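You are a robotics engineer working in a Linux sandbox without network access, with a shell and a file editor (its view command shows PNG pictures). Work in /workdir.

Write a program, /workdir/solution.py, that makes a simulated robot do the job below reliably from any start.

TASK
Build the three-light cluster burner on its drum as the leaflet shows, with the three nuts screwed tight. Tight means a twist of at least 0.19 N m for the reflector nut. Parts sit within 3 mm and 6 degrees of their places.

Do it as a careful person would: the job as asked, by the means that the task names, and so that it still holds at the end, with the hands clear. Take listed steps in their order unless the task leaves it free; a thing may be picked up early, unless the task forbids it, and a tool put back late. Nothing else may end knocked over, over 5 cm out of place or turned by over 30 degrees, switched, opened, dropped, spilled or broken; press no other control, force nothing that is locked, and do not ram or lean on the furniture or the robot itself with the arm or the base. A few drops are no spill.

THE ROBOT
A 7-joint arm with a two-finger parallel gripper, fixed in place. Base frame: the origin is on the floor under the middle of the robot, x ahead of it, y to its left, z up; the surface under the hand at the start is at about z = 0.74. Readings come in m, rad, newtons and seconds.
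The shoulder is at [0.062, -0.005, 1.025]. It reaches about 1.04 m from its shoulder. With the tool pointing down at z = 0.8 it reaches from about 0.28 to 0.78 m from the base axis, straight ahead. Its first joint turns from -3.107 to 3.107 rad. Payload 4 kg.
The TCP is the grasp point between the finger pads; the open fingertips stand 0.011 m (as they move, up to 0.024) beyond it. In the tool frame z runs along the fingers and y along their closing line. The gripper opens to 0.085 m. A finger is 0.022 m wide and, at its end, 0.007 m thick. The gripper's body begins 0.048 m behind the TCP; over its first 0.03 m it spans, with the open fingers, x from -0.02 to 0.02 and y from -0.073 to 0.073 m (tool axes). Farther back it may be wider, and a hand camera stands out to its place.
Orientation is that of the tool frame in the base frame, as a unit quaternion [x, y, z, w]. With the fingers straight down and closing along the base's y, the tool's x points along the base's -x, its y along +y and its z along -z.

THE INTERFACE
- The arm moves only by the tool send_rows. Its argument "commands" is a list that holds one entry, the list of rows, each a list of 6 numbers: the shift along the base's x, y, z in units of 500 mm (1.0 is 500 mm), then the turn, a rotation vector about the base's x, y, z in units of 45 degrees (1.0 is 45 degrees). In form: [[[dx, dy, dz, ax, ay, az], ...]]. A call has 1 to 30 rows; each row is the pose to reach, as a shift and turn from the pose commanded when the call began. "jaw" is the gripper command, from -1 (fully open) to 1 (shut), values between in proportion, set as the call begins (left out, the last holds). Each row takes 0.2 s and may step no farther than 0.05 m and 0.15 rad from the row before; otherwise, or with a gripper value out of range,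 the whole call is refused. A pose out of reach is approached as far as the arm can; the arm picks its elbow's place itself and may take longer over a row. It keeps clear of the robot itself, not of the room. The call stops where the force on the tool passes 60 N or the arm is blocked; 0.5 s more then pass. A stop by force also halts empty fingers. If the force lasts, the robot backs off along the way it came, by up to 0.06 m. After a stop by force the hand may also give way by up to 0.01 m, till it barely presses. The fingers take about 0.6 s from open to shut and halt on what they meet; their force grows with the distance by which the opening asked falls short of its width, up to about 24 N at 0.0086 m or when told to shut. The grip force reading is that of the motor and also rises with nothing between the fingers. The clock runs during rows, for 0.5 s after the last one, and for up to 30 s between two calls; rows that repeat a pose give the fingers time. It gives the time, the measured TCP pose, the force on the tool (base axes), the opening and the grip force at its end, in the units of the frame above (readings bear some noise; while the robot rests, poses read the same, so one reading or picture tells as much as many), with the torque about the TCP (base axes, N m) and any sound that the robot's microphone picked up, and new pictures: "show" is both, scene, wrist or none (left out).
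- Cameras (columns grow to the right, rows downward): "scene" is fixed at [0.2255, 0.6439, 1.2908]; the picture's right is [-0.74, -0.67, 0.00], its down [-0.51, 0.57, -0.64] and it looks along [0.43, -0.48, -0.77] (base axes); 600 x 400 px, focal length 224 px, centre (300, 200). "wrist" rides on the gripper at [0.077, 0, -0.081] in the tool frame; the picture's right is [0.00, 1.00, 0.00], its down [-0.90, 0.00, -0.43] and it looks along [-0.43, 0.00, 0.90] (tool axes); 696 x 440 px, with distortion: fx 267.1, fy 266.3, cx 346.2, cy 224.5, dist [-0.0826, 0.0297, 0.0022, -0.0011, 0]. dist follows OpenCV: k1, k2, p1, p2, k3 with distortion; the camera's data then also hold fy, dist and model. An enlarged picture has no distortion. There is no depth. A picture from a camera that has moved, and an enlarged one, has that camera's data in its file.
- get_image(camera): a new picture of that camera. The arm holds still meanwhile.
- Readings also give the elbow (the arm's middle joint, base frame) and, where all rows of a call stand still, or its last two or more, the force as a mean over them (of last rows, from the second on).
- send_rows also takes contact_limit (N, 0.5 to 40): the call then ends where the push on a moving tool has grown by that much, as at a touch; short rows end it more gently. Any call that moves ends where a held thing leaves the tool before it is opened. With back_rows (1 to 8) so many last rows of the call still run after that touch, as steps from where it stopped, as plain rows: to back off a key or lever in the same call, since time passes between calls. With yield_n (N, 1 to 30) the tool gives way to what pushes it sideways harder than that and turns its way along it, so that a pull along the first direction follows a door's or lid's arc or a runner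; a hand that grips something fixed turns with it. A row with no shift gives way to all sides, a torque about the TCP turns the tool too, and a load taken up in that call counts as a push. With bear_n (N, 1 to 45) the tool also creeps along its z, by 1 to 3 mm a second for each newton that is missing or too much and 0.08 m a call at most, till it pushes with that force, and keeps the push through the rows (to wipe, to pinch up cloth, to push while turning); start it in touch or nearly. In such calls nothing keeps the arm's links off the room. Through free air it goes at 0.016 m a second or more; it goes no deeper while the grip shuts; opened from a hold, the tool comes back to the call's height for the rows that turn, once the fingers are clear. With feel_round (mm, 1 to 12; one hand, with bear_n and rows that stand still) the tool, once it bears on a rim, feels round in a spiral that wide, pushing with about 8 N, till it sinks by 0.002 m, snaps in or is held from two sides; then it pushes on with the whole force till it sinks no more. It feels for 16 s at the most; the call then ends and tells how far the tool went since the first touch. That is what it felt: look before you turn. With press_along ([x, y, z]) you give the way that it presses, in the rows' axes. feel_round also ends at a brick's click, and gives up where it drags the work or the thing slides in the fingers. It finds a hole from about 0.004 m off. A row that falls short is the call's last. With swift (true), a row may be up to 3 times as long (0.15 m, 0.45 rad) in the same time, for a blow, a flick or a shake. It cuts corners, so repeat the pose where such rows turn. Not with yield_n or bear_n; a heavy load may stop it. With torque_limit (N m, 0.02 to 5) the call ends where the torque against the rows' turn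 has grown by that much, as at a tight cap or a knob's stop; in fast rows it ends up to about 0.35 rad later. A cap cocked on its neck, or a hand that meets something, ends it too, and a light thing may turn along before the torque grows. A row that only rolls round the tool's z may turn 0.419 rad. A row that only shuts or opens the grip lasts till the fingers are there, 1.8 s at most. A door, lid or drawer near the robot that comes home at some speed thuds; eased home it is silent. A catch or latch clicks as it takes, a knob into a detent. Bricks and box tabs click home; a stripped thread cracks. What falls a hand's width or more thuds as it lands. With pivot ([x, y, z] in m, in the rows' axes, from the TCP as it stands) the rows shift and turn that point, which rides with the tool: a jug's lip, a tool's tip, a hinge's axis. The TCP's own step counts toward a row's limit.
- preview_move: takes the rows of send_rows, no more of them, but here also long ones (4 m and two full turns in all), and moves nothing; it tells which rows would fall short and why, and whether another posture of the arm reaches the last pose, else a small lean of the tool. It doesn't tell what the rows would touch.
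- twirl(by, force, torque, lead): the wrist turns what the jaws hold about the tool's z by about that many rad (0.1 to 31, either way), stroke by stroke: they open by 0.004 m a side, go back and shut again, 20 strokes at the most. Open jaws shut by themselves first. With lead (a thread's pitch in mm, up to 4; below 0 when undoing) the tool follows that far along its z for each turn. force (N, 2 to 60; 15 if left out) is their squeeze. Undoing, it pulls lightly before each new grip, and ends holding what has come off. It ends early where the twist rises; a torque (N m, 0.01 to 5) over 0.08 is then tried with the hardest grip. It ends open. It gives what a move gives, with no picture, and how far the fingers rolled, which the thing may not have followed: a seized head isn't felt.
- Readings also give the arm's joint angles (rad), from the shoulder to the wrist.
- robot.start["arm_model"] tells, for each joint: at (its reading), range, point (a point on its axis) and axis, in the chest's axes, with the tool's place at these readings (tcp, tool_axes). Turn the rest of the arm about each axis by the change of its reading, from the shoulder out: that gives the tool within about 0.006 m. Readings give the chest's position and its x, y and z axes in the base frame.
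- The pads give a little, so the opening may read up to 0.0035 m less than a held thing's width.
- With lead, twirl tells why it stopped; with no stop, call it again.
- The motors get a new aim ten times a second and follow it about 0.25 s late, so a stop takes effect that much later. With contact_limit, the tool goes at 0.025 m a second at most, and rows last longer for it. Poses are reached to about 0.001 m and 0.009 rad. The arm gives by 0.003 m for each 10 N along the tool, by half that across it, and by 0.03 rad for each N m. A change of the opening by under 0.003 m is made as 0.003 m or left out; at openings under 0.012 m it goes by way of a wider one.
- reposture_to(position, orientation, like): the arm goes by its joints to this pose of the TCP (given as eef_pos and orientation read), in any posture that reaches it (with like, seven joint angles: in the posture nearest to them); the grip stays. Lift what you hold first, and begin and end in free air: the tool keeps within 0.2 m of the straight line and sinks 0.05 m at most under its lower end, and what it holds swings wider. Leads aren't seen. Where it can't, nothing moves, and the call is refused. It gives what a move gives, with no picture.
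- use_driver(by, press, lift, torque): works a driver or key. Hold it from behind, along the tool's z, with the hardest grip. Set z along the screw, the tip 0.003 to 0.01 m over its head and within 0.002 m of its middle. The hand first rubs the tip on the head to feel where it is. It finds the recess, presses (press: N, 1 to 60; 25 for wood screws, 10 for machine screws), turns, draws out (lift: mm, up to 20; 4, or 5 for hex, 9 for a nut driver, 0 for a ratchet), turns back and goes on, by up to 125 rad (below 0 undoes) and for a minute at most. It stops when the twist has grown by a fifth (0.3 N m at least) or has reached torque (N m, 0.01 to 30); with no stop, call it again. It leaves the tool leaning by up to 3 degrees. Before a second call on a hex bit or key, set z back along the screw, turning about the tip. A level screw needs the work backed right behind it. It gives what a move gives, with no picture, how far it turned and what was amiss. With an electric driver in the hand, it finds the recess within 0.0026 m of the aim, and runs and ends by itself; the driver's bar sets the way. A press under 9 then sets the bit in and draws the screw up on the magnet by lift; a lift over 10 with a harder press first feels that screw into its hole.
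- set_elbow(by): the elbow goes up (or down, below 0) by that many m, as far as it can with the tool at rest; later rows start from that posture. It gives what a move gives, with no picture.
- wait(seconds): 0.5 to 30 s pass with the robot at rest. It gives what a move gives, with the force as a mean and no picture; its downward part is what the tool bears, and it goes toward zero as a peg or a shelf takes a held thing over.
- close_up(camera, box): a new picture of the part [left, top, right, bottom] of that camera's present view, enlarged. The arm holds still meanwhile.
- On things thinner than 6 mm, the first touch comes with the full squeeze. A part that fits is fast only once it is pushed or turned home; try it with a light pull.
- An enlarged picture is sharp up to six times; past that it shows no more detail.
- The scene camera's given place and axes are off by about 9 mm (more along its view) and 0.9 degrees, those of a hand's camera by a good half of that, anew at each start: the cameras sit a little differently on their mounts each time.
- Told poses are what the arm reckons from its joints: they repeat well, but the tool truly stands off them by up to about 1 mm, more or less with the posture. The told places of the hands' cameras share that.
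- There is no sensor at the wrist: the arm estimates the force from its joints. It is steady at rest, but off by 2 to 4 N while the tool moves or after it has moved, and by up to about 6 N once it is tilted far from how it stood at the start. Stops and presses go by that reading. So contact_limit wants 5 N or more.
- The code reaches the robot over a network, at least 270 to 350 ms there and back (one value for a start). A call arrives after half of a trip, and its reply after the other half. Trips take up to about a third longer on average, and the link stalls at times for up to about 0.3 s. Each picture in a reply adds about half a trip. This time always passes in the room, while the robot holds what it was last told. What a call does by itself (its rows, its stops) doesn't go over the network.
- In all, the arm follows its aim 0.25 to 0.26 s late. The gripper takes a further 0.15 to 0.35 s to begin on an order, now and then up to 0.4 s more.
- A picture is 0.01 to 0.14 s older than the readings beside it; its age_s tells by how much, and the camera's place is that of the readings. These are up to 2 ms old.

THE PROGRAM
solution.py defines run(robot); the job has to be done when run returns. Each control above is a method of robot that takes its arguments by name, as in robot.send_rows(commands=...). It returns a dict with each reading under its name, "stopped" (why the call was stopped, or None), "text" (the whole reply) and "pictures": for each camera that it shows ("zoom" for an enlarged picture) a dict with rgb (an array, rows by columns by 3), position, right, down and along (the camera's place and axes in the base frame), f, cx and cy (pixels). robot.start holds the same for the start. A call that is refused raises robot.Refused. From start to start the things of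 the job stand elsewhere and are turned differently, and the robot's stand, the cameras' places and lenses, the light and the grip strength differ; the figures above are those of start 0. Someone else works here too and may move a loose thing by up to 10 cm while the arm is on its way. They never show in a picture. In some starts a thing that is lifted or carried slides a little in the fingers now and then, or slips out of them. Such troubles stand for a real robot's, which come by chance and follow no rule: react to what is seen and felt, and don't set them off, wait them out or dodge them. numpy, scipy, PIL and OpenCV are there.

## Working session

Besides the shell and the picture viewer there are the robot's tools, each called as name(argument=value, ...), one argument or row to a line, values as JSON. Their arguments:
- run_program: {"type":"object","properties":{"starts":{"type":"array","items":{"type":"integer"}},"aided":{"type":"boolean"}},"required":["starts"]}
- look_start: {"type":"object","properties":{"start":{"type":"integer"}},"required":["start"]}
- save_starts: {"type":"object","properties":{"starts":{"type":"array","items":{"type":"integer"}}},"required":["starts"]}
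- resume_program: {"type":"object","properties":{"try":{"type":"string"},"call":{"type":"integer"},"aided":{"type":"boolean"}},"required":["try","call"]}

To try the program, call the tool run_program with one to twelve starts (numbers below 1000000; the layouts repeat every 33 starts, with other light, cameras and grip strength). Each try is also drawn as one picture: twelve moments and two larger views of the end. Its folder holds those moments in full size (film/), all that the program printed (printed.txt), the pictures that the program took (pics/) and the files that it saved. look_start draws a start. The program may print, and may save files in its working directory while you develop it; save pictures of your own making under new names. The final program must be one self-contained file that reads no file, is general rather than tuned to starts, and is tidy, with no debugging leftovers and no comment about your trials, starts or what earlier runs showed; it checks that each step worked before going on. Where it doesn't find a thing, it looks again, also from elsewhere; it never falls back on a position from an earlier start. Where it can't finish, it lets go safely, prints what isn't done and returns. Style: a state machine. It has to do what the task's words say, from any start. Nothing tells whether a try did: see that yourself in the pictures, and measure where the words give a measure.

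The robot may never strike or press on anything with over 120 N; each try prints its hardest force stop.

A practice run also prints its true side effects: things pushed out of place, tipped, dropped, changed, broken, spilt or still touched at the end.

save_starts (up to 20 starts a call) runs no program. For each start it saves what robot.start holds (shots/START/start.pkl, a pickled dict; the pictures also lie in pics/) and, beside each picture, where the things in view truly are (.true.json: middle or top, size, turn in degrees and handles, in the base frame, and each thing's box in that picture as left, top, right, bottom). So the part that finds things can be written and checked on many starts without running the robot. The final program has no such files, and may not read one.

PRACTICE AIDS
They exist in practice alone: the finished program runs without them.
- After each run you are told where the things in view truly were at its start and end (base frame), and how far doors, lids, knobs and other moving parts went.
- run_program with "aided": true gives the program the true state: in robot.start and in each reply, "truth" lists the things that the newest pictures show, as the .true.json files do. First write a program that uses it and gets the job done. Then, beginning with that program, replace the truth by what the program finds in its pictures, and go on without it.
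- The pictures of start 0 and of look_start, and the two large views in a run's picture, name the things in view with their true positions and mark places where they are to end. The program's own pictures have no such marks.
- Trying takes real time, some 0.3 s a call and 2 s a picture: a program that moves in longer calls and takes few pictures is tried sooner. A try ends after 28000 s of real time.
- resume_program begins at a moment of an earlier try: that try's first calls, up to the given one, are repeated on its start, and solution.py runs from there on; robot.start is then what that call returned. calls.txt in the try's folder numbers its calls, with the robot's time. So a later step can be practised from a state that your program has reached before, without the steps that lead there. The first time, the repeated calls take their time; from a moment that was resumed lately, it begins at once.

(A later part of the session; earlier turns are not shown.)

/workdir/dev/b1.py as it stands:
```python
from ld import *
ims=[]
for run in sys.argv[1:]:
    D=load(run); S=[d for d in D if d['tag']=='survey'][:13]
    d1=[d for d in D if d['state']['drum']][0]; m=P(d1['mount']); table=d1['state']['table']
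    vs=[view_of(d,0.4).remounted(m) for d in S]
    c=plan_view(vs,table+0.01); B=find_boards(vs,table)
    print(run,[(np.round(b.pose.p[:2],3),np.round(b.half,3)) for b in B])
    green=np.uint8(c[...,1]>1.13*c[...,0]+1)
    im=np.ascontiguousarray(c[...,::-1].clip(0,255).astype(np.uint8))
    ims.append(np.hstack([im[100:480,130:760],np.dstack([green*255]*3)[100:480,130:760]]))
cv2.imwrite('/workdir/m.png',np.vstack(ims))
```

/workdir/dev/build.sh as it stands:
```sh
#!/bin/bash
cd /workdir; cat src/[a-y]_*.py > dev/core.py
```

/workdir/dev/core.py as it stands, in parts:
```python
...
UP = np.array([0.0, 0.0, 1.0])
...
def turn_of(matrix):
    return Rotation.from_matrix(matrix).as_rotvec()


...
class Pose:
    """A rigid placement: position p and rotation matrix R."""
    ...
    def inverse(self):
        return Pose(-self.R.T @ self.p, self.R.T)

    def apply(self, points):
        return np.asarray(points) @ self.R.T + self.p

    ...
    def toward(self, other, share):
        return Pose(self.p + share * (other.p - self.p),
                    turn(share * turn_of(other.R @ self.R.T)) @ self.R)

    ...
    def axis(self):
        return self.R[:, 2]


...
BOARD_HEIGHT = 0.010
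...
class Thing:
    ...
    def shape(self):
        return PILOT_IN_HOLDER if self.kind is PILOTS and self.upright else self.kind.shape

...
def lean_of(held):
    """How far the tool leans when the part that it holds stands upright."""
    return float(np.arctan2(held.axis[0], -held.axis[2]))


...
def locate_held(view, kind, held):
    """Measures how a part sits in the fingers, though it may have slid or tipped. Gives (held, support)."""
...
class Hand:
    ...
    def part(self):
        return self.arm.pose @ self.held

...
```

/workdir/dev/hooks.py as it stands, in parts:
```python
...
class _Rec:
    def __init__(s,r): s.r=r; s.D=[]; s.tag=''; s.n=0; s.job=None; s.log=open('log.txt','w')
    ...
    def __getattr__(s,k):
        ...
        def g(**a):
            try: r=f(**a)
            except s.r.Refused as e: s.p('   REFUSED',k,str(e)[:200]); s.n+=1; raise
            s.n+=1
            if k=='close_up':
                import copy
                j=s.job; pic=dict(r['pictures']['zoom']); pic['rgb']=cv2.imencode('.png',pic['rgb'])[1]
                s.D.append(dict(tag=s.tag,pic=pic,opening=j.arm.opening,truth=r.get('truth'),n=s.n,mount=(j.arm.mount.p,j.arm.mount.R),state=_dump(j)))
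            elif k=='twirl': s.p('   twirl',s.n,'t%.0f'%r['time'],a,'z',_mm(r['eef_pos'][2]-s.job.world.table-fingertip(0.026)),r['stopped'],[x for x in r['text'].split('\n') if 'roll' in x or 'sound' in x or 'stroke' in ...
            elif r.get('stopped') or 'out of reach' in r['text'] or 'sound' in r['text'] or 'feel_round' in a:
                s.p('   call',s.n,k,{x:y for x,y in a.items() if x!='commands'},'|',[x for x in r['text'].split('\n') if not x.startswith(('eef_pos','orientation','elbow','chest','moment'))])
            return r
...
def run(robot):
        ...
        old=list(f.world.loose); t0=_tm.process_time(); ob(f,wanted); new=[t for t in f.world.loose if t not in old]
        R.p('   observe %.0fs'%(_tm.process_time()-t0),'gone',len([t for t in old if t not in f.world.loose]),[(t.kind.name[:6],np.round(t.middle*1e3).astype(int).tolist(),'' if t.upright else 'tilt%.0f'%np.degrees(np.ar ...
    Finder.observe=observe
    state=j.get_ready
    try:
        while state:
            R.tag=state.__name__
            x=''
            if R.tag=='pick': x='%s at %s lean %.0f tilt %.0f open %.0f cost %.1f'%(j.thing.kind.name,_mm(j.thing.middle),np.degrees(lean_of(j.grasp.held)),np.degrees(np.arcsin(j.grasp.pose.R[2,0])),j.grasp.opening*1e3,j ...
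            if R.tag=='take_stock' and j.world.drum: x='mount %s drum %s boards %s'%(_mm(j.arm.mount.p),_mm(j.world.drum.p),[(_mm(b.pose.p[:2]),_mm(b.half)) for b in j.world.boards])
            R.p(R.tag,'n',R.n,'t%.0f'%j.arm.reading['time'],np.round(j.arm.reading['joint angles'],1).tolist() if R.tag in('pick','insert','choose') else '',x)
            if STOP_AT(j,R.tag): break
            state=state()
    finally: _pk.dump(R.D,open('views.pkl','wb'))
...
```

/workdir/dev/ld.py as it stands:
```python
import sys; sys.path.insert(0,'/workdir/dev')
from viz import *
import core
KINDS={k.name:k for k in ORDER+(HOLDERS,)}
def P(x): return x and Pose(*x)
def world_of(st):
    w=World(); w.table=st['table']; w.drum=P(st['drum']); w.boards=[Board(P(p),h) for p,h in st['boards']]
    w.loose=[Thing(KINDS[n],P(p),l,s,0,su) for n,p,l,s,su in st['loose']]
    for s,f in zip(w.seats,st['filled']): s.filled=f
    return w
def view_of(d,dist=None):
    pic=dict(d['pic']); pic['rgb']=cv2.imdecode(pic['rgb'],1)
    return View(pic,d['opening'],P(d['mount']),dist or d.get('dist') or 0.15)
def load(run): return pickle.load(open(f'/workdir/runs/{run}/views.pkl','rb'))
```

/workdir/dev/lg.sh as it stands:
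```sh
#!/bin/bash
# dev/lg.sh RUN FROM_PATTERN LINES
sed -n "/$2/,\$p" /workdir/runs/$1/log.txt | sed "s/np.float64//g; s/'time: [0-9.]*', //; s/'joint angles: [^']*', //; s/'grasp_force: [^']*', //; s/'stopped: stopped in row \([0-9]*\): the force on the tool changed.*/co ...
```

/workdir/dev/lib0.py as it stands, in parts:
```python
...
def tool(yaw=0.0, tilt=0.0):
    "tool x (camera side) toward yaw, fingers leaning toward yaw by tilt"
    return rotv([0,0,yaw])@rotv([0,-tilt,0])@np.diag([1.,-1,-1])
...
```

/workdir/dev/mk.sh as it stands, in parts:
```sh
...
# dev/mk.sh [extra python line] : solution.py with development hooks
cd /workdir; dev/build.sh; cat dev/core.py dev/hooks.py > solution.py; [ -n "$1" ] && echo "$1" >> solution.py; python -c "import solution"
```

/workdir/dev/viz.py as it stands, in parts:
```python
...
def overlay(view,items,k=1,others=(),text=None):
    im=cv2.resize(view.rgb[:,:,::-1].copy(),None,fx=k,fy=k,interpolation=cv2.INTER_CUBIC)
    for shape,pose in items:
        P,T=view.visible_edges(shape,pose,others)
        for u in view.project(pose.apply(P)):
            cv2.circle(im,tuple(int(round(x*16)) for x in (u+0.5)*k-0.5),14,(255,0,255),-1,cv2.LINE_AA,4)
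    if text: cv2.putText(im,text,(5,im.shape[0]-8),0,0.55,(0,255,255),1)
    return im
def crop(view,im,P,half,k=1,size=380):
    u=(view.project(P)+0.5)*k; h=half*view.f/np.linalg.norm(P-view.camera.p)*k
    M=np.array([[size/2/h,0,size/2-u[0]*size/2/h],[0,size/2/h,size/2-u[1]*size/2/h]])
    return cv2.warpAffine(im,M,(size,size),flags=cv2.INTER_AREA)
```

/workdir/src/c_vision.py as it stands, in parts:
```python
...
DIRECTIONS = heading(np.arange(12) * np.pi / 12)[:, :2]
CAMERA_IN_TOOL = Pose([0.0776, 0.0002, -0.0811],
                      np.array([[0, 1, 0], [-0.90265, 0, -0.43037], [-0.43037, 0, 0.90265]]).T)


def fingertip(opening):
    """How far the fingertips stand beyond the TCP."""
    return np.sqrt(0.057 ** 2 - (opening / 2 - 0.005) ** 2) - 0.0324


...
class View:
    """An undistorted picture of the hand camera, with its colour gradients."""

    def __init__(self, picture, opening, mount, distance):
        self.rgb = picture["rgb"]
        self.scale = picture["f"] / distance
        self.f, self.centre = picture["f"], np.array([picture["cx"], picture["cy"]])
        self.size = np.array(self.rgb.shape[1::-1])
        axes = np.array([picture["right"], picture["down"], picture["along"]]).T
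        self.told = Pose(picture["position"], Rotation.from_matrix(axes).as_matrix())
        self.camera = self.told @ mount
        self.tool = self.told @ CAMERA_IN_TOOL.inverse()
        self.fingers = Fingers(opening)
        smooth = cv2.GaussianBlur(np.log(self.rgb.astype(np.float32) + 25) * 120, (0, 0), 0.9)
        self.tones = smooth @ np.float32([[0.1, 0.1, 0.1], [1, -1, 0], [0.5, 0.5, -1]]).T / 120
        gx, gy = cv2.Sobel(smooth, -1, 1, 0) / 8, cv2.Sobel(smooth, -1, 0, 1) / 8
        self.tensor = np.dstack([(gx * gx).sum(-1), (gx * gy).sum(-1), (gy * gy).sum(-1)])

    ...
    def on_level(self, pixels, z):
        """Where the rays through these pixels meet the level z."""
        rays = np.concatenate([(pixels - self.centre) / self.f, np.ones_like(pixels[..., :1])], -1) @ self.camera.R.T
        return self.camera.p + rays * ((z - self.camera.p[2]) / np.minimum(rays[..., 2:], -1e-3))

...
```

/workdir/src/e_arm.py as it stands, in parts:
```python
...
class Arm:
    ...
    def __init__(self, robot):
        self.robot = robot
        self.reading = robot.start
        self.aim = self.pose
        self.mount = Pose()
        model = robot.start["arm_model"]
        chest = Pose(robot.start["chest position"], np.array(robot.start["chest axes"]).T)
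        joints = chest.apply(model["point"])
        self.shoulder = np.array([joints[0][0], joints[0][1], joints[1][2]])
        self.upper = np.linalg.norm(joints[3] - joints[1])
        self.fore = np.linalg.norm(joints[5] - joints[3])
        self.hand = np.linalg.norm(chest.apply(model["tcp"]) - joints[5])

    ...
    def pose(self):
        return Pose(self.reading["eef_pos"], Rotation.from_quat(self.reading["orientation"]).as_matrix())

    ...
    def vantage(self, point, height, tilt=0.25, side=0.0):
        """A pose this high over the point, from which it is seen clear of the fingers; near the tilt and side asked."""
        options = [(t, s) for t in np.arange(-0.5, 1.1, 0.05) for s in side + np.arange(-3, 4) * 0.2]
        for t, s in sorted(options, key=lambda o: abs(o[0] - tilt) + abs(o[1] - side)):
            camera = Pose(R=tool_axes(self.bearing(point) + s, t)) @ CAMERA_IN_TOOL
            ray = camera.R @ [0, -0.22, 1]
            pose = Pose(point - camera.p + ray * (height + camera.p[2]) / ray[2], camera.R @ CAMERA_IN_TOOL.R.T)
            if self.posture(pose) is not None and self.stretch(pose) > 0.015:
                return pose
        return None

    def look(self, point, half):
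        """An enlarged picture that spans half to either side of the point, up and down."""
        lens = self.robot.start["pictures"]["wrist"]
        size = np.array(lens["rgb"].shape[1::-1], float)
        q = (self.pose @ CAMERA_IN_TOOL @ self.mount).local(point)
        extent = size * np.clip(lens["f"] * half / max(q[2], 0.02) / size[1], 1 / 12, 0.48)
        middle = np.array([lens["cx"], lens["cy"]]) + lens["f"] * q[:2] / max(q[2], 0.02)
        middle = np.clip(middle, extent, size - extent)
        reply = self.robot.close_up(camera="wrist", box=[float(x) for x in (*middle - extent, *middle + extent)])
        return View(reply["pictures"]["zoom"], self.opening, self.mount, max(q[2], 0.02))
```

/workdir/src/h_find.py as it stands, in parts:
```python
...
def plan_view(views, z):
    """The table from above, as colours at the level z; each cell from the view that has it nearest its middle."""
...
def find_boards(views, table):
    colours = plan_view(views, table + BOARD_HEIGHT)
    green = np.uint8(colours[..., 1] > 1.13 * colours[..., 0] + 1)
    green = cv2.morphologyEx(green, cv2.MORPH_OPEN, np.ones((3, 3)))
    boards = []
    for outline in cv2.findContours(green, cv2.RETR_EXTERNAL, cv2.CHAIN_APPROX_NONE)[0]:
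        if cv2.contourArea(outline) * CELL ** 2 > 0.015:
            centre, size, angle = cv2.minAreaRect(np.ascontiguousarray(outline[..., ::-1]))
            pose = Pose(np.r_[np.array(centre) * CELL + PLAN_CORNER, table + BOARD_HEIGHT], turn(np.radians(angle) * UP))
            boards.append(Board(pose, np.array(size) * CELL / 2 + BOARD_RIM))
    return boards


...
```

View /workdir/m.png

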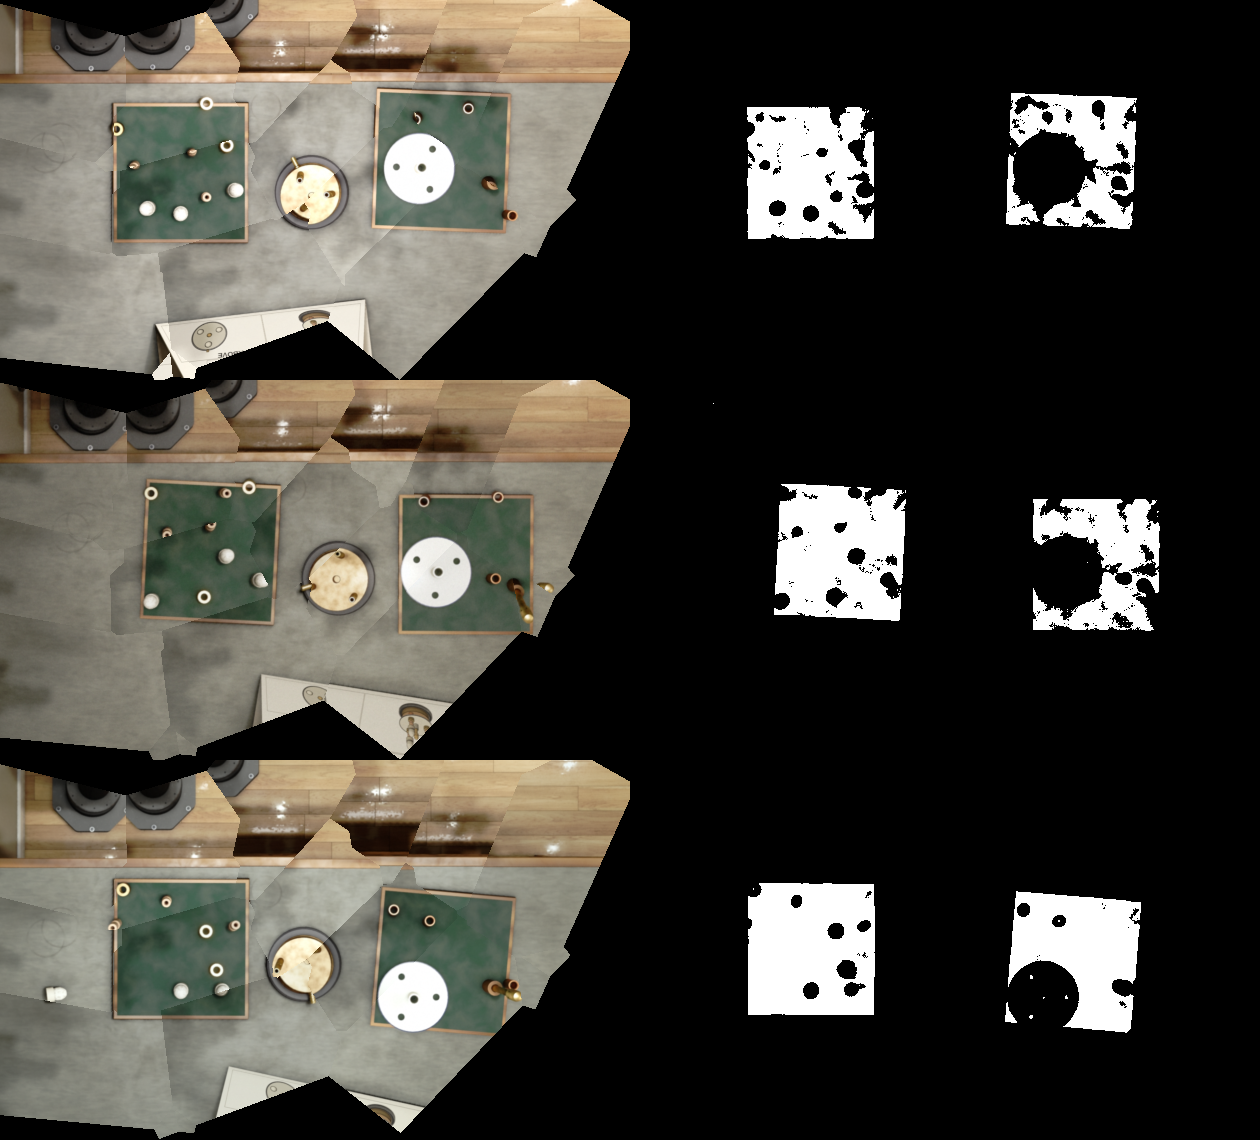

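```bash
cd /workdir; python - <<'E'
import re
def sub(f,a,b,n=1):
    s=open(f).read(); assert s.count(a)>=1,(f,a); open(f,'w').write(s.replace(a,b))
sub('src/c_vision.py','''CAMERA_IN_TOOL = Pose([0.0776, 0.0002, -0.0811],
                      np.array([[0, 1, 0], [-0.90265, 0, -0.43037], [-0.43037, 0, 0.90265]]).T)
''','')
sub('src/c_vision.py','''def fingertip(opening):''','''def told_pose(picture):
    """Where the robot says that the camera was."""
    axes = np.array([picture["right"], picture["down"], picture["along"]]).T
    return Pose(picture["position"], Rotation.from_matrix(axes).as_matrix())


def fingertip(opening):''')
sub('src/c_vision.py','def __init__(self, picture, opening, mount, distance):','def __init__(self, picture, opening, in_tool, mount, distance):')
sub('src/c_vision.py','''        axes = np.array([picture["right"], picture["down"], picture["along"]]).T
        self.told = Pose(picture["position"], Rotation.from_matrix(axes).as_matrix())
''','''        self.told = told_pose(picture)
''')
sub('src/c_vision.py','self.told @ CAMERA_IN_TOOL.inverse()','self.told @ in_tool.inverse()')
sub('src/e_arm.py','''        self.mount = Pose()
''','''        self.lens = robot.start["pictures"]["wrist"]
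        self.camera = self.pose.inverse() @ told_pose(self.lens)    # in the tool's frame, as told
        self.mount = Pose()                                         # how it truly sits there
''')
sub('src/e_arm.py','@ CAMERA_IN_TOOL\n','@ self.camera\n')
sub('src/e_arm.py','CAMERA_IN_TOOL.R.T','self.camera.R.T')
sub('src/e_arm.py','''        lens = self.robot.start["pictures"]["wrist"]
''','''        lens = self.lens
''')
sub('src/e_arm.py','self.pose @ CAMERA_IN_TOOL @ self.mount','self.pose @ self.camera @ self.mount')
sub('src/e_arm.py','self.opening, self.mount,','self.opening, self.camera, self.mount,')
sub('src/h_find.py','''    colours = plan_view(views, table + BOARD_HEIGHT)
    green = np.uint8(colours[..., 1] > 1.13 * colours[..., 0] + 1)
    green = cv2.morphologyEx(green, cv2.MORPH_OPEN, np.ones((3, 3)))
''','''    """The boards that the parts lie on: patches that are greener than the table."""
    colours = plan_view(views, table + BOARD_HEIGHT)
    seen = colours[..., 0] > 0
    tint = np.log((colours[..., 1] + 5) / (colours[..., 0] + 5))
    green = cv2.morphologyEx(np.uint8(seen & (tint > np.median(tint[seen]) + 0.09)), cv2.MORPH_OPEN, np.ones((3, 3)))
    green = cv2.morphologyEx(green, cv2.MORPH_CLOSE, np.ones((15, 15)))
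''')
sub('dev/ld.py','''    return View(pic,d['opening'],P(d['mount']),dist or d.get('dist') or 0.15)
def load(run): return pickle.load(open(f'/workdir/runs/{run}/views.pkl','rb'))''','''    return View(pic,d['opening'],P(d['cit']),P(d['mount']),dist or d.get('dist') or 0.15)
def load(run):
    D=pickle.load(open(f'/workdir/runs/{run}/views.pkl','rb'))
    if D and 'cit' not in D[0]:
        s=pickle.load(open(f'/workdir/shots/{run.split("start")[1]}/start.pkl','rb'))
        c=Pose(s['eef_pos'],Rotation.from_quat(s['orientation']).as_matrix()).inverse()@told_pose(s['pictures']['wrist'])
        for d in D: d['cit']=(c.p,c.R)
    return D''')
sub('dev/hooks.py',"mount=(j.arm.mount.p,j.arm.mount.R),","mount=(j.arm.mount.p,j.arm.mount.R),cit=(j.arm.camera.p,j.arm.camera.R),")
E
grep -n CAMERA_IN src/*.py dev/viz.py; dev/build.sh; cd dev; python - <<'E'
from ld import *
import glob
for s in range(40):
    st=pickle.load(open(f'/workdir/shots/{s}/start.pkl','rb'))
    c=Pose(st['eef_pos'],Rotation.from_quat(st['orientation']).as_matrix()).inverse()@told_pose(st['pictures']['wrist'])
    print(s,np.round(c.p*1e3,1),np.round(np.degrees(turn_of(c.R@np.array([[0, 1, 0], [-0.90265, 0, -0.43037], [-0.43037, 0, 0.90265]]))),2),round(st['pictures']['wrist']['f'],1),end=' | ' if s%2==0 else '\n')
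E
ls /workdir/runs/*/views.pkl
```

```text
0 [ 77.6   0.2 -81.1] [-0.09 -0.   -0.03] 267.1 | 1 [ 77.5   0.3 -81.2] [0.03 0.07 0.04] 267.1
2 [ 77.9   0.4 -81.2] [ 0.02 -0.    0.04] 267.1 | 3 [ 77.5   0.2 -81.1] [-0.02  0.   -0.05] 267.1
4 [ 77.4   0.1 -81.1] [ 0.08  0.02 -0.07] 267.1 | 5 [ 77.4   0.2 -80.9] [-0.01 -0.01 -0.09] 267.1
6 [ 77.6   0.3 -81.1] [-0.01 -0.04 -0.08] 267.1 | 7 [ 77.3   0.3 -81.1] [-0.04 -0.04 -0.02] 267.1
8 [ 77.8   0.1 -81.1] [ 0.02 -0.03 -0.01] 267.1 | 9 [ 77.6   0.  -81.1] [ 0.07 -0.1   0.08] 267.1
10 [ 77.8   0.5 -81.1] [-0.05 -0.06  0.11] 267.1 | 11 [ 77.7   0.2 -81.2] [-0.11 -0.03  0.03] 267.1
12 [ 77.5   0.1 -81.1] [ 0.12  0.03 -0.12] 267.1 | 13 [ 79.9   0.1 -80. ] [-0.1   0.09 -0.08] 267.1
14 [ 77.4   0.1 -81.1] [-0.04 -0.01 -0.01] 267.1 | 15 [ 77.6   0.1 -81.2] [ 0.14  0.03 -0.07] 267.1
16 [ 77.6   0.3 -81. ] [ 0.   -0.12  0.05] 267.1 | 17 [ 77.5   0.3 -81.3] [-0.04  0.04 -0.05] 267.1
18 [ 77.4   0.1 -81.2] [-0.03  0.05  0.01] 267.1 | 19 [ 77.6   0.3 -81.3] [-0.09 -0.02  0.08] 267.1
20 [ 77.5   0.2 -81.2] [-0.2  -0.04 -0.06] 267.1 | 21 [ 77.4   0.1 -81. ] [-0.06  0.    0.06] 267.1
22 [ 77.4   0.2 -81.1] [ 0.02  0.08 -0.08] 267.1 | 23 [ 77.3   0.3 -81.2] [-0.07 -0.06 -0.01] 267.1
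24 [ 77.3   0.5 -81.5] [ 0.03 -0.03 -0.  ] 267.1 | 25 [ 77.7   0.5 -81. ] [ 0.02 -0.01  0.08] 267.1
26 [ 77.6   0.3 -81.1] [0.04 0.01 0.08] 267.1 | 27 [ 77.6   0.2 -81.2] [ 0.06  0.02 -0.09] 267.1
28 [ 77.6   0.2 -81.2] [-0.02  0.01  0.09] 267.1 | 29 [ 77.3   0.2 -80.7] [-0.02  0.   -0.02] 267.1
30 [ 77.8   0.3 -81.3] [ 0.1  -0.02 -0.08] 267.1 | 31 [ 77.3   0.4 -81. ] [-0.09 -0.01  0.09] 267.1
32 [ 77.4   0.1 -81. ] [-0.02  0.08 -0.08] 267.1 | 33 [ 77.5   0.2 -81.2] [0.05 0.04 0.15] 267.1
34 [ 77.2   0.  -81.1] [ 0.02  0.03 -0.06] 267.1 | 35 [ 77.8   0.5 -81.2] [ 0.01 -0.01  0.01] 267.1
36 [ 77.6   0.4 -81.1] [ 0.03 -0.    0.04] 267.1 | 37 [ 77.9   0.4 -81.1] [ 0.04 -0.05  0.06] 267.1
38 [ 77.6   0.3 -81.2] [ 0.02 -0.    0.02] 267.1 | 39 [ 77.6   0.3 -81.2] [-0.03  0.08 -0.06] 267.1
/workdir/runs/010_start9/views.pkl
/workdir/runs/011_start9/views.pkl
/workdir/runs/014_start2/views.pkl
/workdir/runs/014_start3/views.pkl
/workdir/runs/015_start11/views.pkl
/workdir/runs/015_start24/views.pkl
/workdir/runs/015_start27/views.pkl
/workdir/runs/015_start30/views.pkl
/workdir/runs/020_start0/views.pkl
/workdir/runs/020_start13/views.pkl
/workdir/runs/020_start22/views.pkl
/workdir/runs/020_start26/views.pkl
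/workdir/runs/020_start27/views.pkl
/workdir/runs/020_start28/views.pkl
```

```bash
cd /workdir; python - <<'E'
def sub(f,a,b,n=1):
    s=open(f).read(); assert s.count(a)>=1,(f,a); open(f,'w').write(s.replace(a,b))
sub('src/e_arm.py','''        return View(reply["pictures"]["zoom"], self.opening, self.camera, self.mount, max(q[2], 0.02))''','''        picture = reply["pictures"]["zoom"]
        self.camera = self.camera.toward(self.pose.inverse() @ told_pose(picture), 0.1)     # averages out the noise
        return View(picture, self.opening, self.camera, self.mount, max(q[2], 0.02))''')
E
dev/build.sh; cd dev; python b1.py 020_start0 020_start13 020_start22 015_start11 015_start24 015_start30 014_start2 014_start3 010_start9 020_start28 020_start26 020_start27; cat k2.py; cat viz.py
```

```text
020_start0 [(array([0.447, 0.12 ]), array([0.139, 0.134])), (array([0.451, 0.64 ]), array([0.14 , 0.135]))]
020_start13 [(array([0.495, 0.641]), array([0.135, 0.139])), (array([0.496, 0.127]), array([0.14 , 0.135]))]
020_start22 [(array([0.444, 0.59 ]), array([0.134, 0.14 ])), (array([0.438, 0.048]), array([0.14 , 0.135]))]
015_start11 [(array([0.567, 0.649]), array([0.135, 0.14 ])), (array([0.545, 0.121]), array([0.135, 0.139]))]
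015_start24 [(array([0.445, 0.74 ]), array([0.134, 0.139])), (array([0.445, 0.22 ]), array([0.139, 0.134]))]
015_start30 [(array([0.545, 0.07 ]), array([0.134, 0.139])), (array([0.542, 0.595]), array([0.14 , 0.135]))]
014_start2 [(array([0.595, 0.12 ]), array([0.134, 0.139])), (array([0.57 , 0.644]), array([0.135, 0.14 ]))]
014_start3 [(array([0.495, 0.64 ]), array([0.134, 0.139])), (array([0.496, 0.12 ]), array([0.134, 0.14 ]))]
from ld import *
def near(tr,name,p):
    c=[x for x in tr if name.split()[-1] in x['name']]
    return min(c,key=lambda x:np.linalg.norm(np.array(x['centre'])-p)) if c else None
for run in sys.argv[1:]:
    D=load(run); print(run,'mount',np.round(D[-1]['mount'][0]*1e3,1),np.round(np.degrees(turn_of(D[-1]['mount'][1])),2))
    seen=set()
    for d,e in zip(D,D[1:]):
        st=e['state']
        if d['tag']=='carry' and st['seat'] not in seen:
            seen.add(st['seat'])
            w=world_of(d['state']); k=KINDS[d['state']['kind']]; v=view_of(d)
            held,sc=locate_held(v,k,P(d['state']['held'])); part=v.tool@held
            m=part.apply(UP*k.shape.height/2); t=near(d['truth'],k.name,m)
            dr,sc2=locate_burner(v,w,w.drum,[(k.shape,part)])
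            seatp=(dr@Pose(w.seats[d['state']['seat']].offset)).apply(UP*k.shape.height/2)
            later=[near(x['truth'],k.name,seatp) for x in D if x['tag']=='check' and x['state']['seat']==d['state']['seat']]
            print('  ',k.name[:6],'held err',np.round((m-t['centre'])*1e3,1),'seat err',later and later[-1] and np.round((seatp-later[-1]['centre'])*1e3,1))
import sys; sys.path.insert(0,'/workdir/dev')
from core import *
from mont import mont
import pickle,json,glob
def overlay(view,items,k=1,others=(),text=None):
    im=cv2.resize(view.rgb[:,:,::-1].copy(),None,fx=k,fy=k,interpolation=cv2.INTER_CUBIC)
    for shape,pose in items:
        P,T=view.visible_edges(shape,pose,others)
        for u in view.project(pose.apply(P)):
            cv2.circle(im,tuple(int(round(x*16)) for x in (u+0.5)*k-0.5),14,(255,0,255),-1,cv2.LINE_AA,4)
    if text: cv2.putText(im,text,(5,im.shape[0]-8),0,0.55,(0,255,255),1)
    return im
def crop(view,im,P,half,k=1,size=380):
    u=(view.project(P)+0.5)*k; h=half*view.f/np.linalg.norm(P-view.camera.p)*k
    M=np.array([[size/2/h,0,size/2-u[0]*size/2/h],[0,size/2/h,size/2-u[1]*size/2/h]])
    return cv2.warpAffine(im,M,(size,size),flags=cv2.INTER_AREA)Traceback (most recent call last):
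  File "/workdir/dev/b1.py", line 5, in <module>
    d1=[d for d in D if d['state']['drum']][0]; m=P(d1['mount']); table=d1['state']['table']
                        ~^^^^^^^^^
KeyError: 'state'
```

```bash
cd /workdir/dev; python b1.py 020_start28 020_start26 020_start27; cat > k3.py <<'E'
from ld import *
def near(tr,name,p):
    c=[x for x in tr if name.split()[-1] in x['name']]
    return min(c,key=lambda x:np.linalg.norm(np.array(x['centre'])-p)) if c else None
ims=[]
for run in sys.argv[2:]:
    D=load(run); print(run)
    for d in D:
        st=d['state']
        if d['tag'] in('carry','park') and st['kind'] and sys.argv[1] in st['kind'] and d['truth']:
            k=KINDS[st['kind']]; v=view_of(d,0.13); e=P(st['held'])
            if run.endswith('13'): e=e
            held,sc=locate_held(v,k,e); part=v.tool@held
            m=part.apply(UP*k.shape.height/2); t=near(d['truth'],k.name,m)
            me=(v.tool@e).apply(UP*k.shape.height/2)
            print('  ',d['n'],k.name[:6],'lean %.0f'%np.degrees(lean_of(e)),'exp err',np.round((me-t['centre'])@v.tool.R*1e3,1),'held err',np.round((m-t['centre'])@v.tool.R*1e3,1),'tilt exp %.0f got %.0f true %s'%(np.degrees(np.arccos((v.tool@e).axis[2])),np.degrees(np.arccos(part.axis[2])),t['tilt']),'sc %.2f'%sc)
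            ims.append(crop(v,overlay(v,[(k.shape,part)]),m,k.shape.height*0.8,size=300)); cv2.putText(ims[-1],run[-2:]+' %d'%d['n'],(5,18),0,0.6,(0,255,255),1)
while len(ims)%5: ims.append(ims[0]*0)
cv2.imwrite('/workdir/m.png',np.vstack([np.hstack(ims[i:i+5]) for i in range(0,len(ims),5)]))
E
python k3.py mantle 020_start0 020_start13 020_start22 020_start26 020_start27 014_start2 014_start3
```

```text
020_start28 [(array([0.545, 0.12 ]), array([0.134, 0.139])), (array([0.521, 0.642]), array([0.135, 0.14 ]))]
020_start26 [(array([0.569, 0.692]), array([0.134, 0.139])), (array([0.543, 0.18 ]), array([0.135, 0.14 ]))]
020_start27 [(array([0.603, 0.646]), array([0.135, 0.14 ])), (array([0.577, 0.122]), array([0.134, 0.139]))]
020_start0
   292 mantle lean -0 exp err [0.6 0.7 0.9] held err [-0.4  1.   1.9] tilt exp 0 got 2 true 0 sc 0.64
   311 mantle lean 0 exp err [1.  1.4 2.3] held err [-0.7  1.5  2.2] tilt exp 0 got 3 true 1 sc 0.62
   330 mantle lean 60 exp err [1.5 0.1 0.6] held err [1.8 0.3 1. ] tilt exp 0 got 1 true 1 sc 0.62
020_start13
   372 mantle lean 0 exp err [-0.3  0.1  0.4] held err [-0.9 -0.1  1.2] tilt exp 1 got 1 true 1 sc 0.64
   380 mantle lean -1 exp err [-2.8 -0.3 -0.5] held err [-0.4 -0.1  0.9] tilt exp 0 got 0 true 1 sc 0.66
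   401 mantle lean 0 exp err [-0.2 -0.3 -0.5] held err [-0.8 -0.4  0.5] tilt exp 0 got 2 true 1 sc 0.65
   410 mantle lean -2 exp err [-5.5 -0.2  1.5] held err [-0.3 -0.2  0.6] tilt exp 0 got 8 true 9 sc 0.71
   412 mantle lean 6 exp err [-2.9 -0.1 -0.1] held err [-0.4  0.1  1.2] tilt exp 0 got 1 true 1 sc 0.64
   433 mantle lean -0 exp err [-0.5  0.1  0.2] held err [-0.8 -0.1  1. ] tilt exp 0 got 2 true 0 sc 0.62
   441 mantle lean -1 exp err [-3.3 -0.1 -0.8] held err [-0.8 -0.   0.6] tilt exp 0 got 0 true 2 sc 0.61
020_start22
   287 mantle lean -0 exp err [-0.8  0.3 -0.9] held err [-1.5  0.3 -0.3] tilt exp 0 got 2 true 0 sc 0.63
   306 mantle lean -0 exp err [-1.5 -0.4 -0.7] held err [-1.8 -0.4 -0.2] tilt exp 0 got 2 true 0 sc 0.62
   325 mantle lean 0 exp err [-0.9 -0.1 -0.2] held err [-1.1 -0.1 -0.1] tilt exp 1 got 2 true 0 sc 0.62
020_start26
   312 mantle lean 9 exp err [-1.1  0.4  0.3] held err [-1.4  0.3  0.7] tilt exp 0 got 0 true 0 sc 0.64
   331 mantle lean -0 exp err [-1.5 -0.5  0.8] held err [-2.3 -0.8  1.8] tilt exp 0 got 2 true 0 sc 0.60
   350 mantle lean 0 exp err [-1.2 -0.7  0.2] held err [-2.  -0.9  1. ] tilt exp 0 got 1 true 0 sc 0.57
020_start27
   400 mantle lean 3 exp err [-0.1 -0.1  0. ] held err [-0.4 -0.3  0.8] tilt exp 0 got 1 true 0 sc 0.64
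   418 mantle lean 0 exp err [-0.3  0.  -0.3] held err [-1.1 -0.2  0.6] tilt exp 0 got 2 true 0 sc 0.57
   437 mantle lean 59 exp err [-0.1  0.3 -0.7] held err [-0.3  0.1 -0.1] tilt exp 0 got 4 true 4 sc 0.65
   438 mantle lean 63 exp err [-0.2  0.1 -0.2] held err [-0.1  0.  -0.3] tilt exp 4 got 4 true 4 sc 0.65
   457 mantle lean 0 exp err [ 0.  -0.5  3.4] held err [-7.2 -0.4  8.8] tilt exp 0 got 10 true 0 sc 0.54
   459 mantle lean -9 exp err [-7.2 -0.   8.5] held err [-7.1  0.2  8.5] tilt exp 0 got 2 true 10 sc 0.55
014_start2
014_start3
```

View /workdir/m.png

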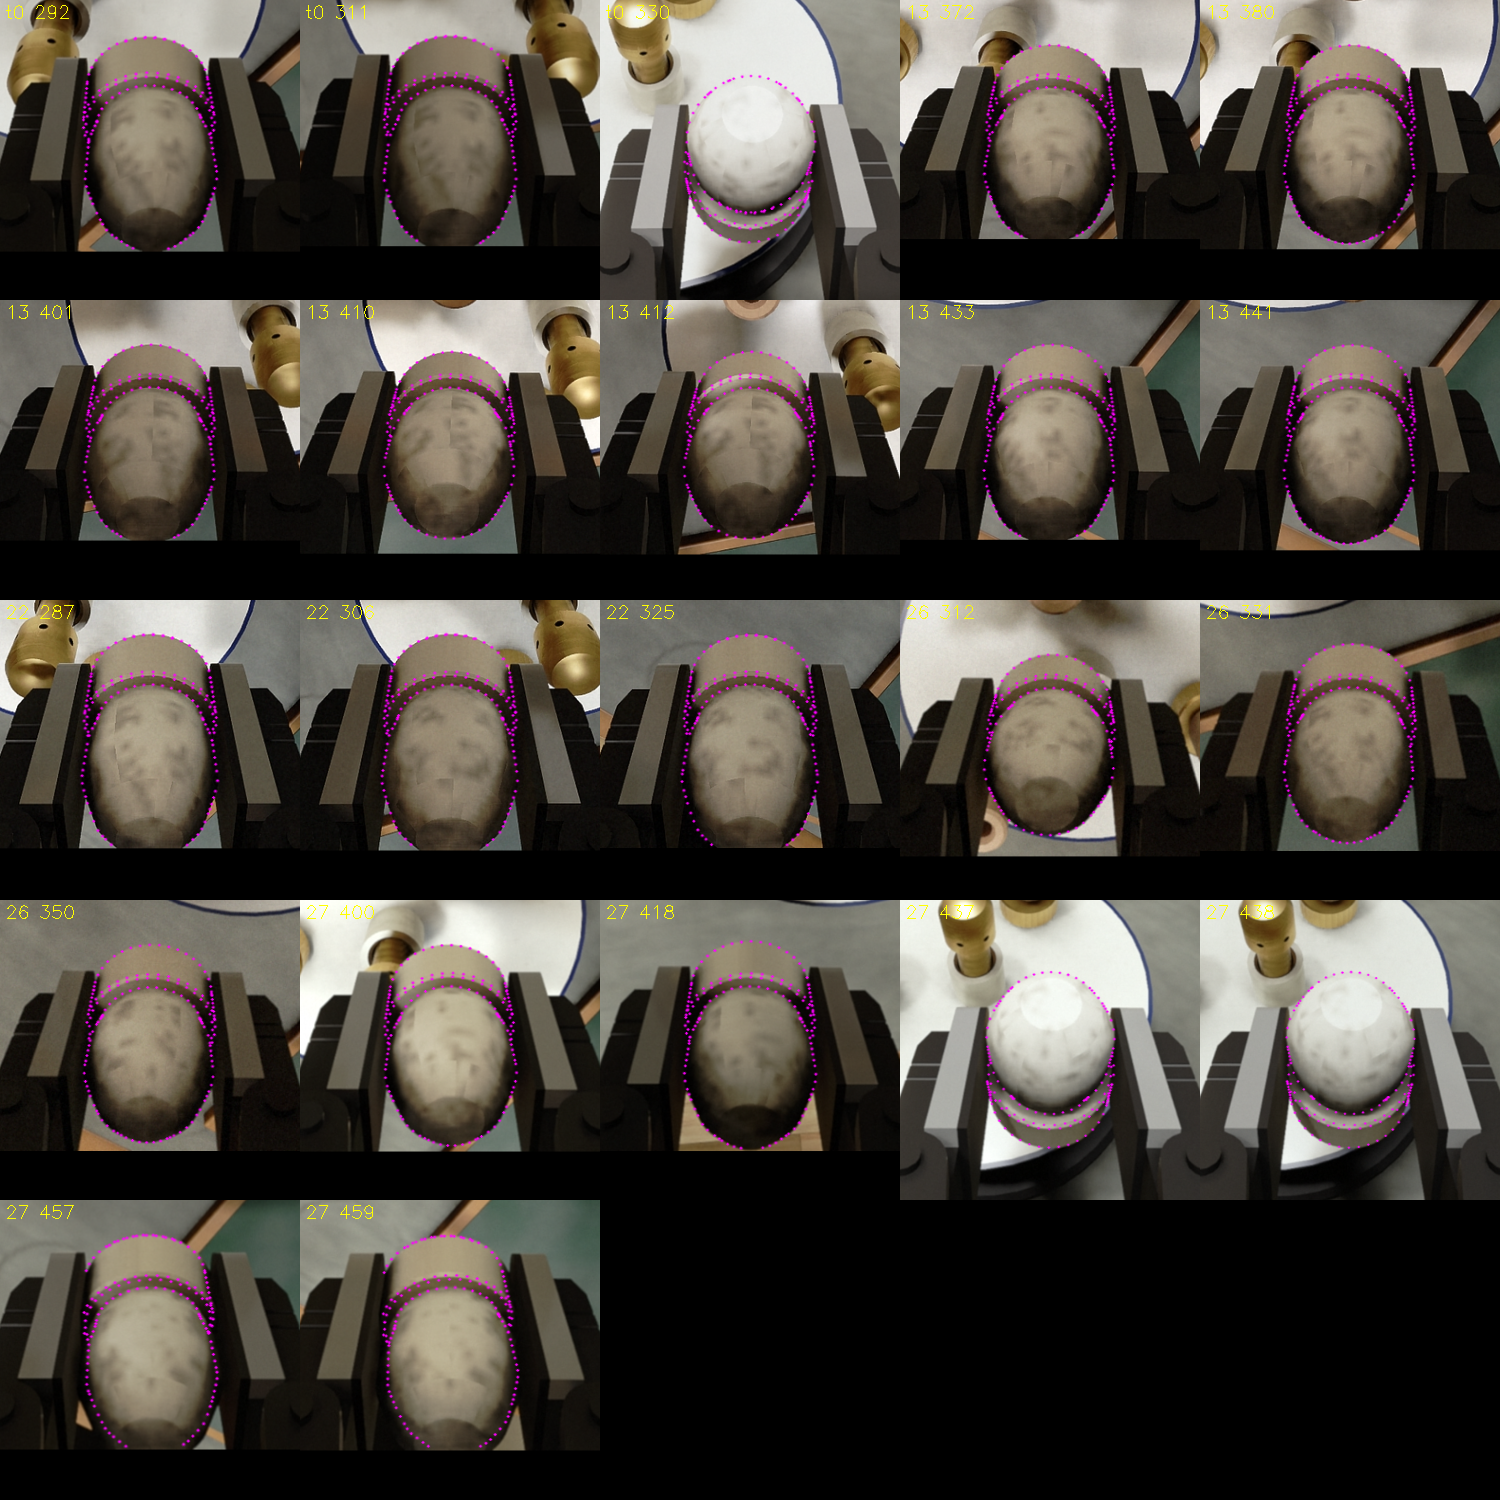

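```bash
cd /workdir; for r in runs/020_* runs/015_* runs/014_*; do echo $r; grep -E "^pick|locate_held|RETRY" $r/log.txt | sed 's/np.float64//g' | awk '/^pick/{p=$0; sub(/.*\] [a-z]/,"",p); q=$0; gsub(/.*\[[-0-9., ]*\] (spacer|refl|nut|pilot|nozzle|mantle)/,"&",q); name=$0; sub(/^[^\]]*\] /,"",name); sub(/ at.*\] /," ",name); sub(/ open.*/,"",name); next} /locate_held/{s=$0; gsub(/[][(),]/," ",s); n=split(s,a," "); if (a[2]^2+a[4]^2>2.2^2 || a[6]^2>16) print "   ",name,"|",$0; next} {print "      ",$0}' | grep -v "met something" | cut -c1-170; done; dev/lg.sh 020_start27 "^park n 43" 26
```

```text
runs/020_start0
          RETRY it did not go on
    pilot tube lean 54 tilt 54 |    locate_held ([-5.0, -0.2, 3.2], [0.3, -0.2, 0.0], (0.73), 'open', 17.0)
runs/020_start13
    spacer sleeve lean 3 tilt 3 |    locate_held ([-3.1, -0.3, -0.8], [0.1, 0.1, -0.0], (0.63), 'open', 20.1)
          RETRY it did not go on
    spacer sleeve lean 15 tilt 15 |    locate_held ([-2.6, -0.3, -1.4], [0.0, -0.3, 0.0], (0.71), 'open', 19.5)
          RETRY it did not go on
    spacer sleeve lean 45 tilt 45 |    locate_held ([-2.5, -0.2, -1.8], [-0.5, 0.0, -0.0], (0.82), 'open', 19.2)
    reflector lean 12 tilt 12 |    locate_held ([-2.3, -0.4, -1.6], [0.0, 0.1, 0.1], (0.73), 'open', 20.8)
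          RETRY it did not go on
    nut lean 0 tilt 0 |    locate_held ([-2.8, -0.4, -1.1], [0.5, -0.1, -0.0], (0.7), 'open', 25.7)
          RETRY it did not go on
    nut lean 0 tilt 0 |    locate_held ([-2.7, -0.3, -1.1], [0.1, -0.0, -0.0], (0.7), 'open', 26.0)
          RETRY it did not go on
    nut lean 0 tilt 0 |    locate_held ([-3.0, -0.4, -1.0], [0.3, -0.1, -0.0], (0.65), 'open', 25.7)
    pilot tube lean 54 tilt 54 |    locate_held ([-0.6, 0.1, -3.5], [-0.9, -1.2, 0.0], (0.6), 'open', 18.0)
          RETRY it did not go on
    nozzle lean -0 tilt 0 |    locate_held ([-2.2, -0.1, -1.5], [-0.4, -0.1, 0.0], (0.59), 'open', 17.7)
          RETRY it did not go on
    nozzle lean -0 tilt 0 |    locate_held ([-4.3, -0.5, 1.9], [0.5, -4.0, 0.0], (0.34), 'open', 17.7)
          RETRY it did not go on
    nozzle lean -0 tilt 0 |    locate_held ([1.6, -0.1, -3.5], [0.4, -0.2, -0.0], (0.55), 'open', 17.0)
    nozzle lean -0 tilt 0 |    locate_held ([-2.3, -0.3, -1.0], [0.1, 0.0, -0.0], (0.57), 'open', 18.0)
          RETRY it did not go on
    mantle lean -0 tilt 0 |    locate_held ([-2.6, -0.4, -0.5], [0.3, 1.3, 0.0], (0.64), 'open', 27.3)
          RETRY it did not go on
    mantle lean -0 tilt 0 |    locate_held ([-3.2, -0.3, 1.4], [0.2, 2.4, 0.0], (0.64), 'open', 27.3)
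          RETRY it did not go on
    mantle lean -0 tilt 0 |    locate_held ([-0.2, -0.1, -2.2], [-0.2, -8.1, -0.0], (0.71), 'open', 27.3)
    mantle lean -0 tilt 0 |    locate_held ([-2.3, -0.4, -0.5], [-0.0, 1.4, 0.0], (0.62), 'open', 27.6)
          RETRY it did not go on
          RETRY it is not on its seat
runs/020_start22
          RETRY a part is not where it was
    pilot tube lean 21 tilt 21 |    locate_held ([-0.1, 0.0, 2.3], [-0.1, 0.8, -0.0], (0.66), 'open', 17.9)
runs/020_start26
          RETRY a part is not where it was
          RETRY a part is not where it was
          RETRY a part is not where it was
          RETRY a part is not where it was
    spacer sleeve lean 54 tilt 54 |    locate_held ([5.5, -0.2, -6.1], [0.9, -0.0, -0.0], (0.73), 'open', 19.6)
          RETRY no twist was felt
    pilot tube lean 54 tilt 54 |    locate_held ([3.7, -0.1, -2.9], [0.2, -0.5, -0.0], (0.71), 'open', 17.7)
runs/020_start27
          RETRY a pilot tube was put down for now
    reflector lean 27 tilt 27 |    locate_held ([-1.4, -0.2, 3.3], [-0.6, 0.2, 0.5], (0.8), 'open', 20.5)
          RETRY a part is not where it was
          RETRY a part slipped out of the fingers
          RETRY a part is not where it was
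          RETRY a pilot tube was put down for now
          RETRY a part is not where it was
          RETRY a mantle was put down for now
    mantle lean 0 tilt 0 |    locate_held ([-4.0, -0.8, 5.3], [2.6, 9.5, 0.2], (0.54), 'open', 26.7)
          RETRY it is not on its seat
runs/020_start28
          RETRY the fingers did not close on the part
    pilot tube lean 54 tilt 54 |    locate_held ([4.2, -0.2, -3.4], [0.5, -0.5, -0.0], (0.58), 'open', 17.7)
          RETRY a pilot tube was put down for now
runs/015_start11
runs/015_start24
    spacer sleeve lean -42 tilt 48 |    locate_held ([-0.5, 1.0, -14.5], [-0.8, -75.6, 0.6], (0.33), 'open', 27.6)
    pilot tube lean 54 tilt 54 |    locate_held ([-1.8, -0.7, 1.9], [1.2, -0.3, -0.0], (0.7), 'open', 17.9)
runs/015_start27
    nut lean 3 tilt 3 |    locate_held ([-0.3, -0.2, 3.3], [0.1, 0.1, 0.0], (0.68), 'open', 25.1)
runs/015_start30
runs/014_start2
runs/014_start3
park n 437 t1568  
   locate_held ([0.0, -0.0, -0.0], [0.1, -0.0, -0.0], (0.66), 'open', 26.7)
   lower {} short 1.2 xy [-0.1, -0.1] F [-1.1, 1.1, 2.4]
   RETRY a mantle was put down for now
choose n 445 t1588 [-0.5, 1.6, -1.4, 1.0, 0.5, 1.8, 1.9] 
approach n 445 t1588  
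   untangle ([-0.5, 1.6, -1.4, 1.0, 0.5, 1.8, 1.9], 't1588') ([0.2, 0.0, -0.2, 2.0, 0.0, 0.4, -0.0], 't1599')
   observe 0s gone 1 [('mantle', [477, 147, 770], '', 0.7, '')] [0.1, -0.0, 0.0]
pick n 450 t1601 [0.2, 0.2, -0.1, 2.2, 0.1, 0.5, -0.1] mantle at [477.2, 146.6, 770.1] lean 0 tilt 0 open 42 cost 0.0
   lower {'step': 0.004} short 0.3 xy [-0.2, -0.6] F [-1.4, 0.8, -1.0]
carry n 455 t1613  
   locate_held ([-4.0, -0.8, 5.3], [2.6, 9.5, 0.2], (0.54), 'open', 26.7)
   locate_burner ([0.1, -0.2, 0.0], -0.1, 0.62)
   locate_held ([0.7, 0.3, -1.3], [-0.5, -0.7, 0.0], (0.56), 'open', 26.7)
   locate_burner ([-0.1, 0.0, 0.0], -0.0, 0.64)
insert n 459 t1618 [0.5, 1.0, -0.1, 0.8, 0.2, 1.5, -0.0] 
   lower {} short 3.8 xy [0.2, 0.8] F [-3.2, 1.7, 5.7]
step_back n 465 t1630  
check n 466 t1632  
   locate_burner ([1.1, -0.1, 0.0], 1.9, 0.51)
   height_on_seat (-1.8, 0.04)
   locate_burner ([-1.1, -0.1, 0.0], -2.0, 0.63)
   height_on_seat (9.2, 0.09)
   RETRY it is not on its seat
search n 469 t1636  
take_stock n 472 t1641 
```

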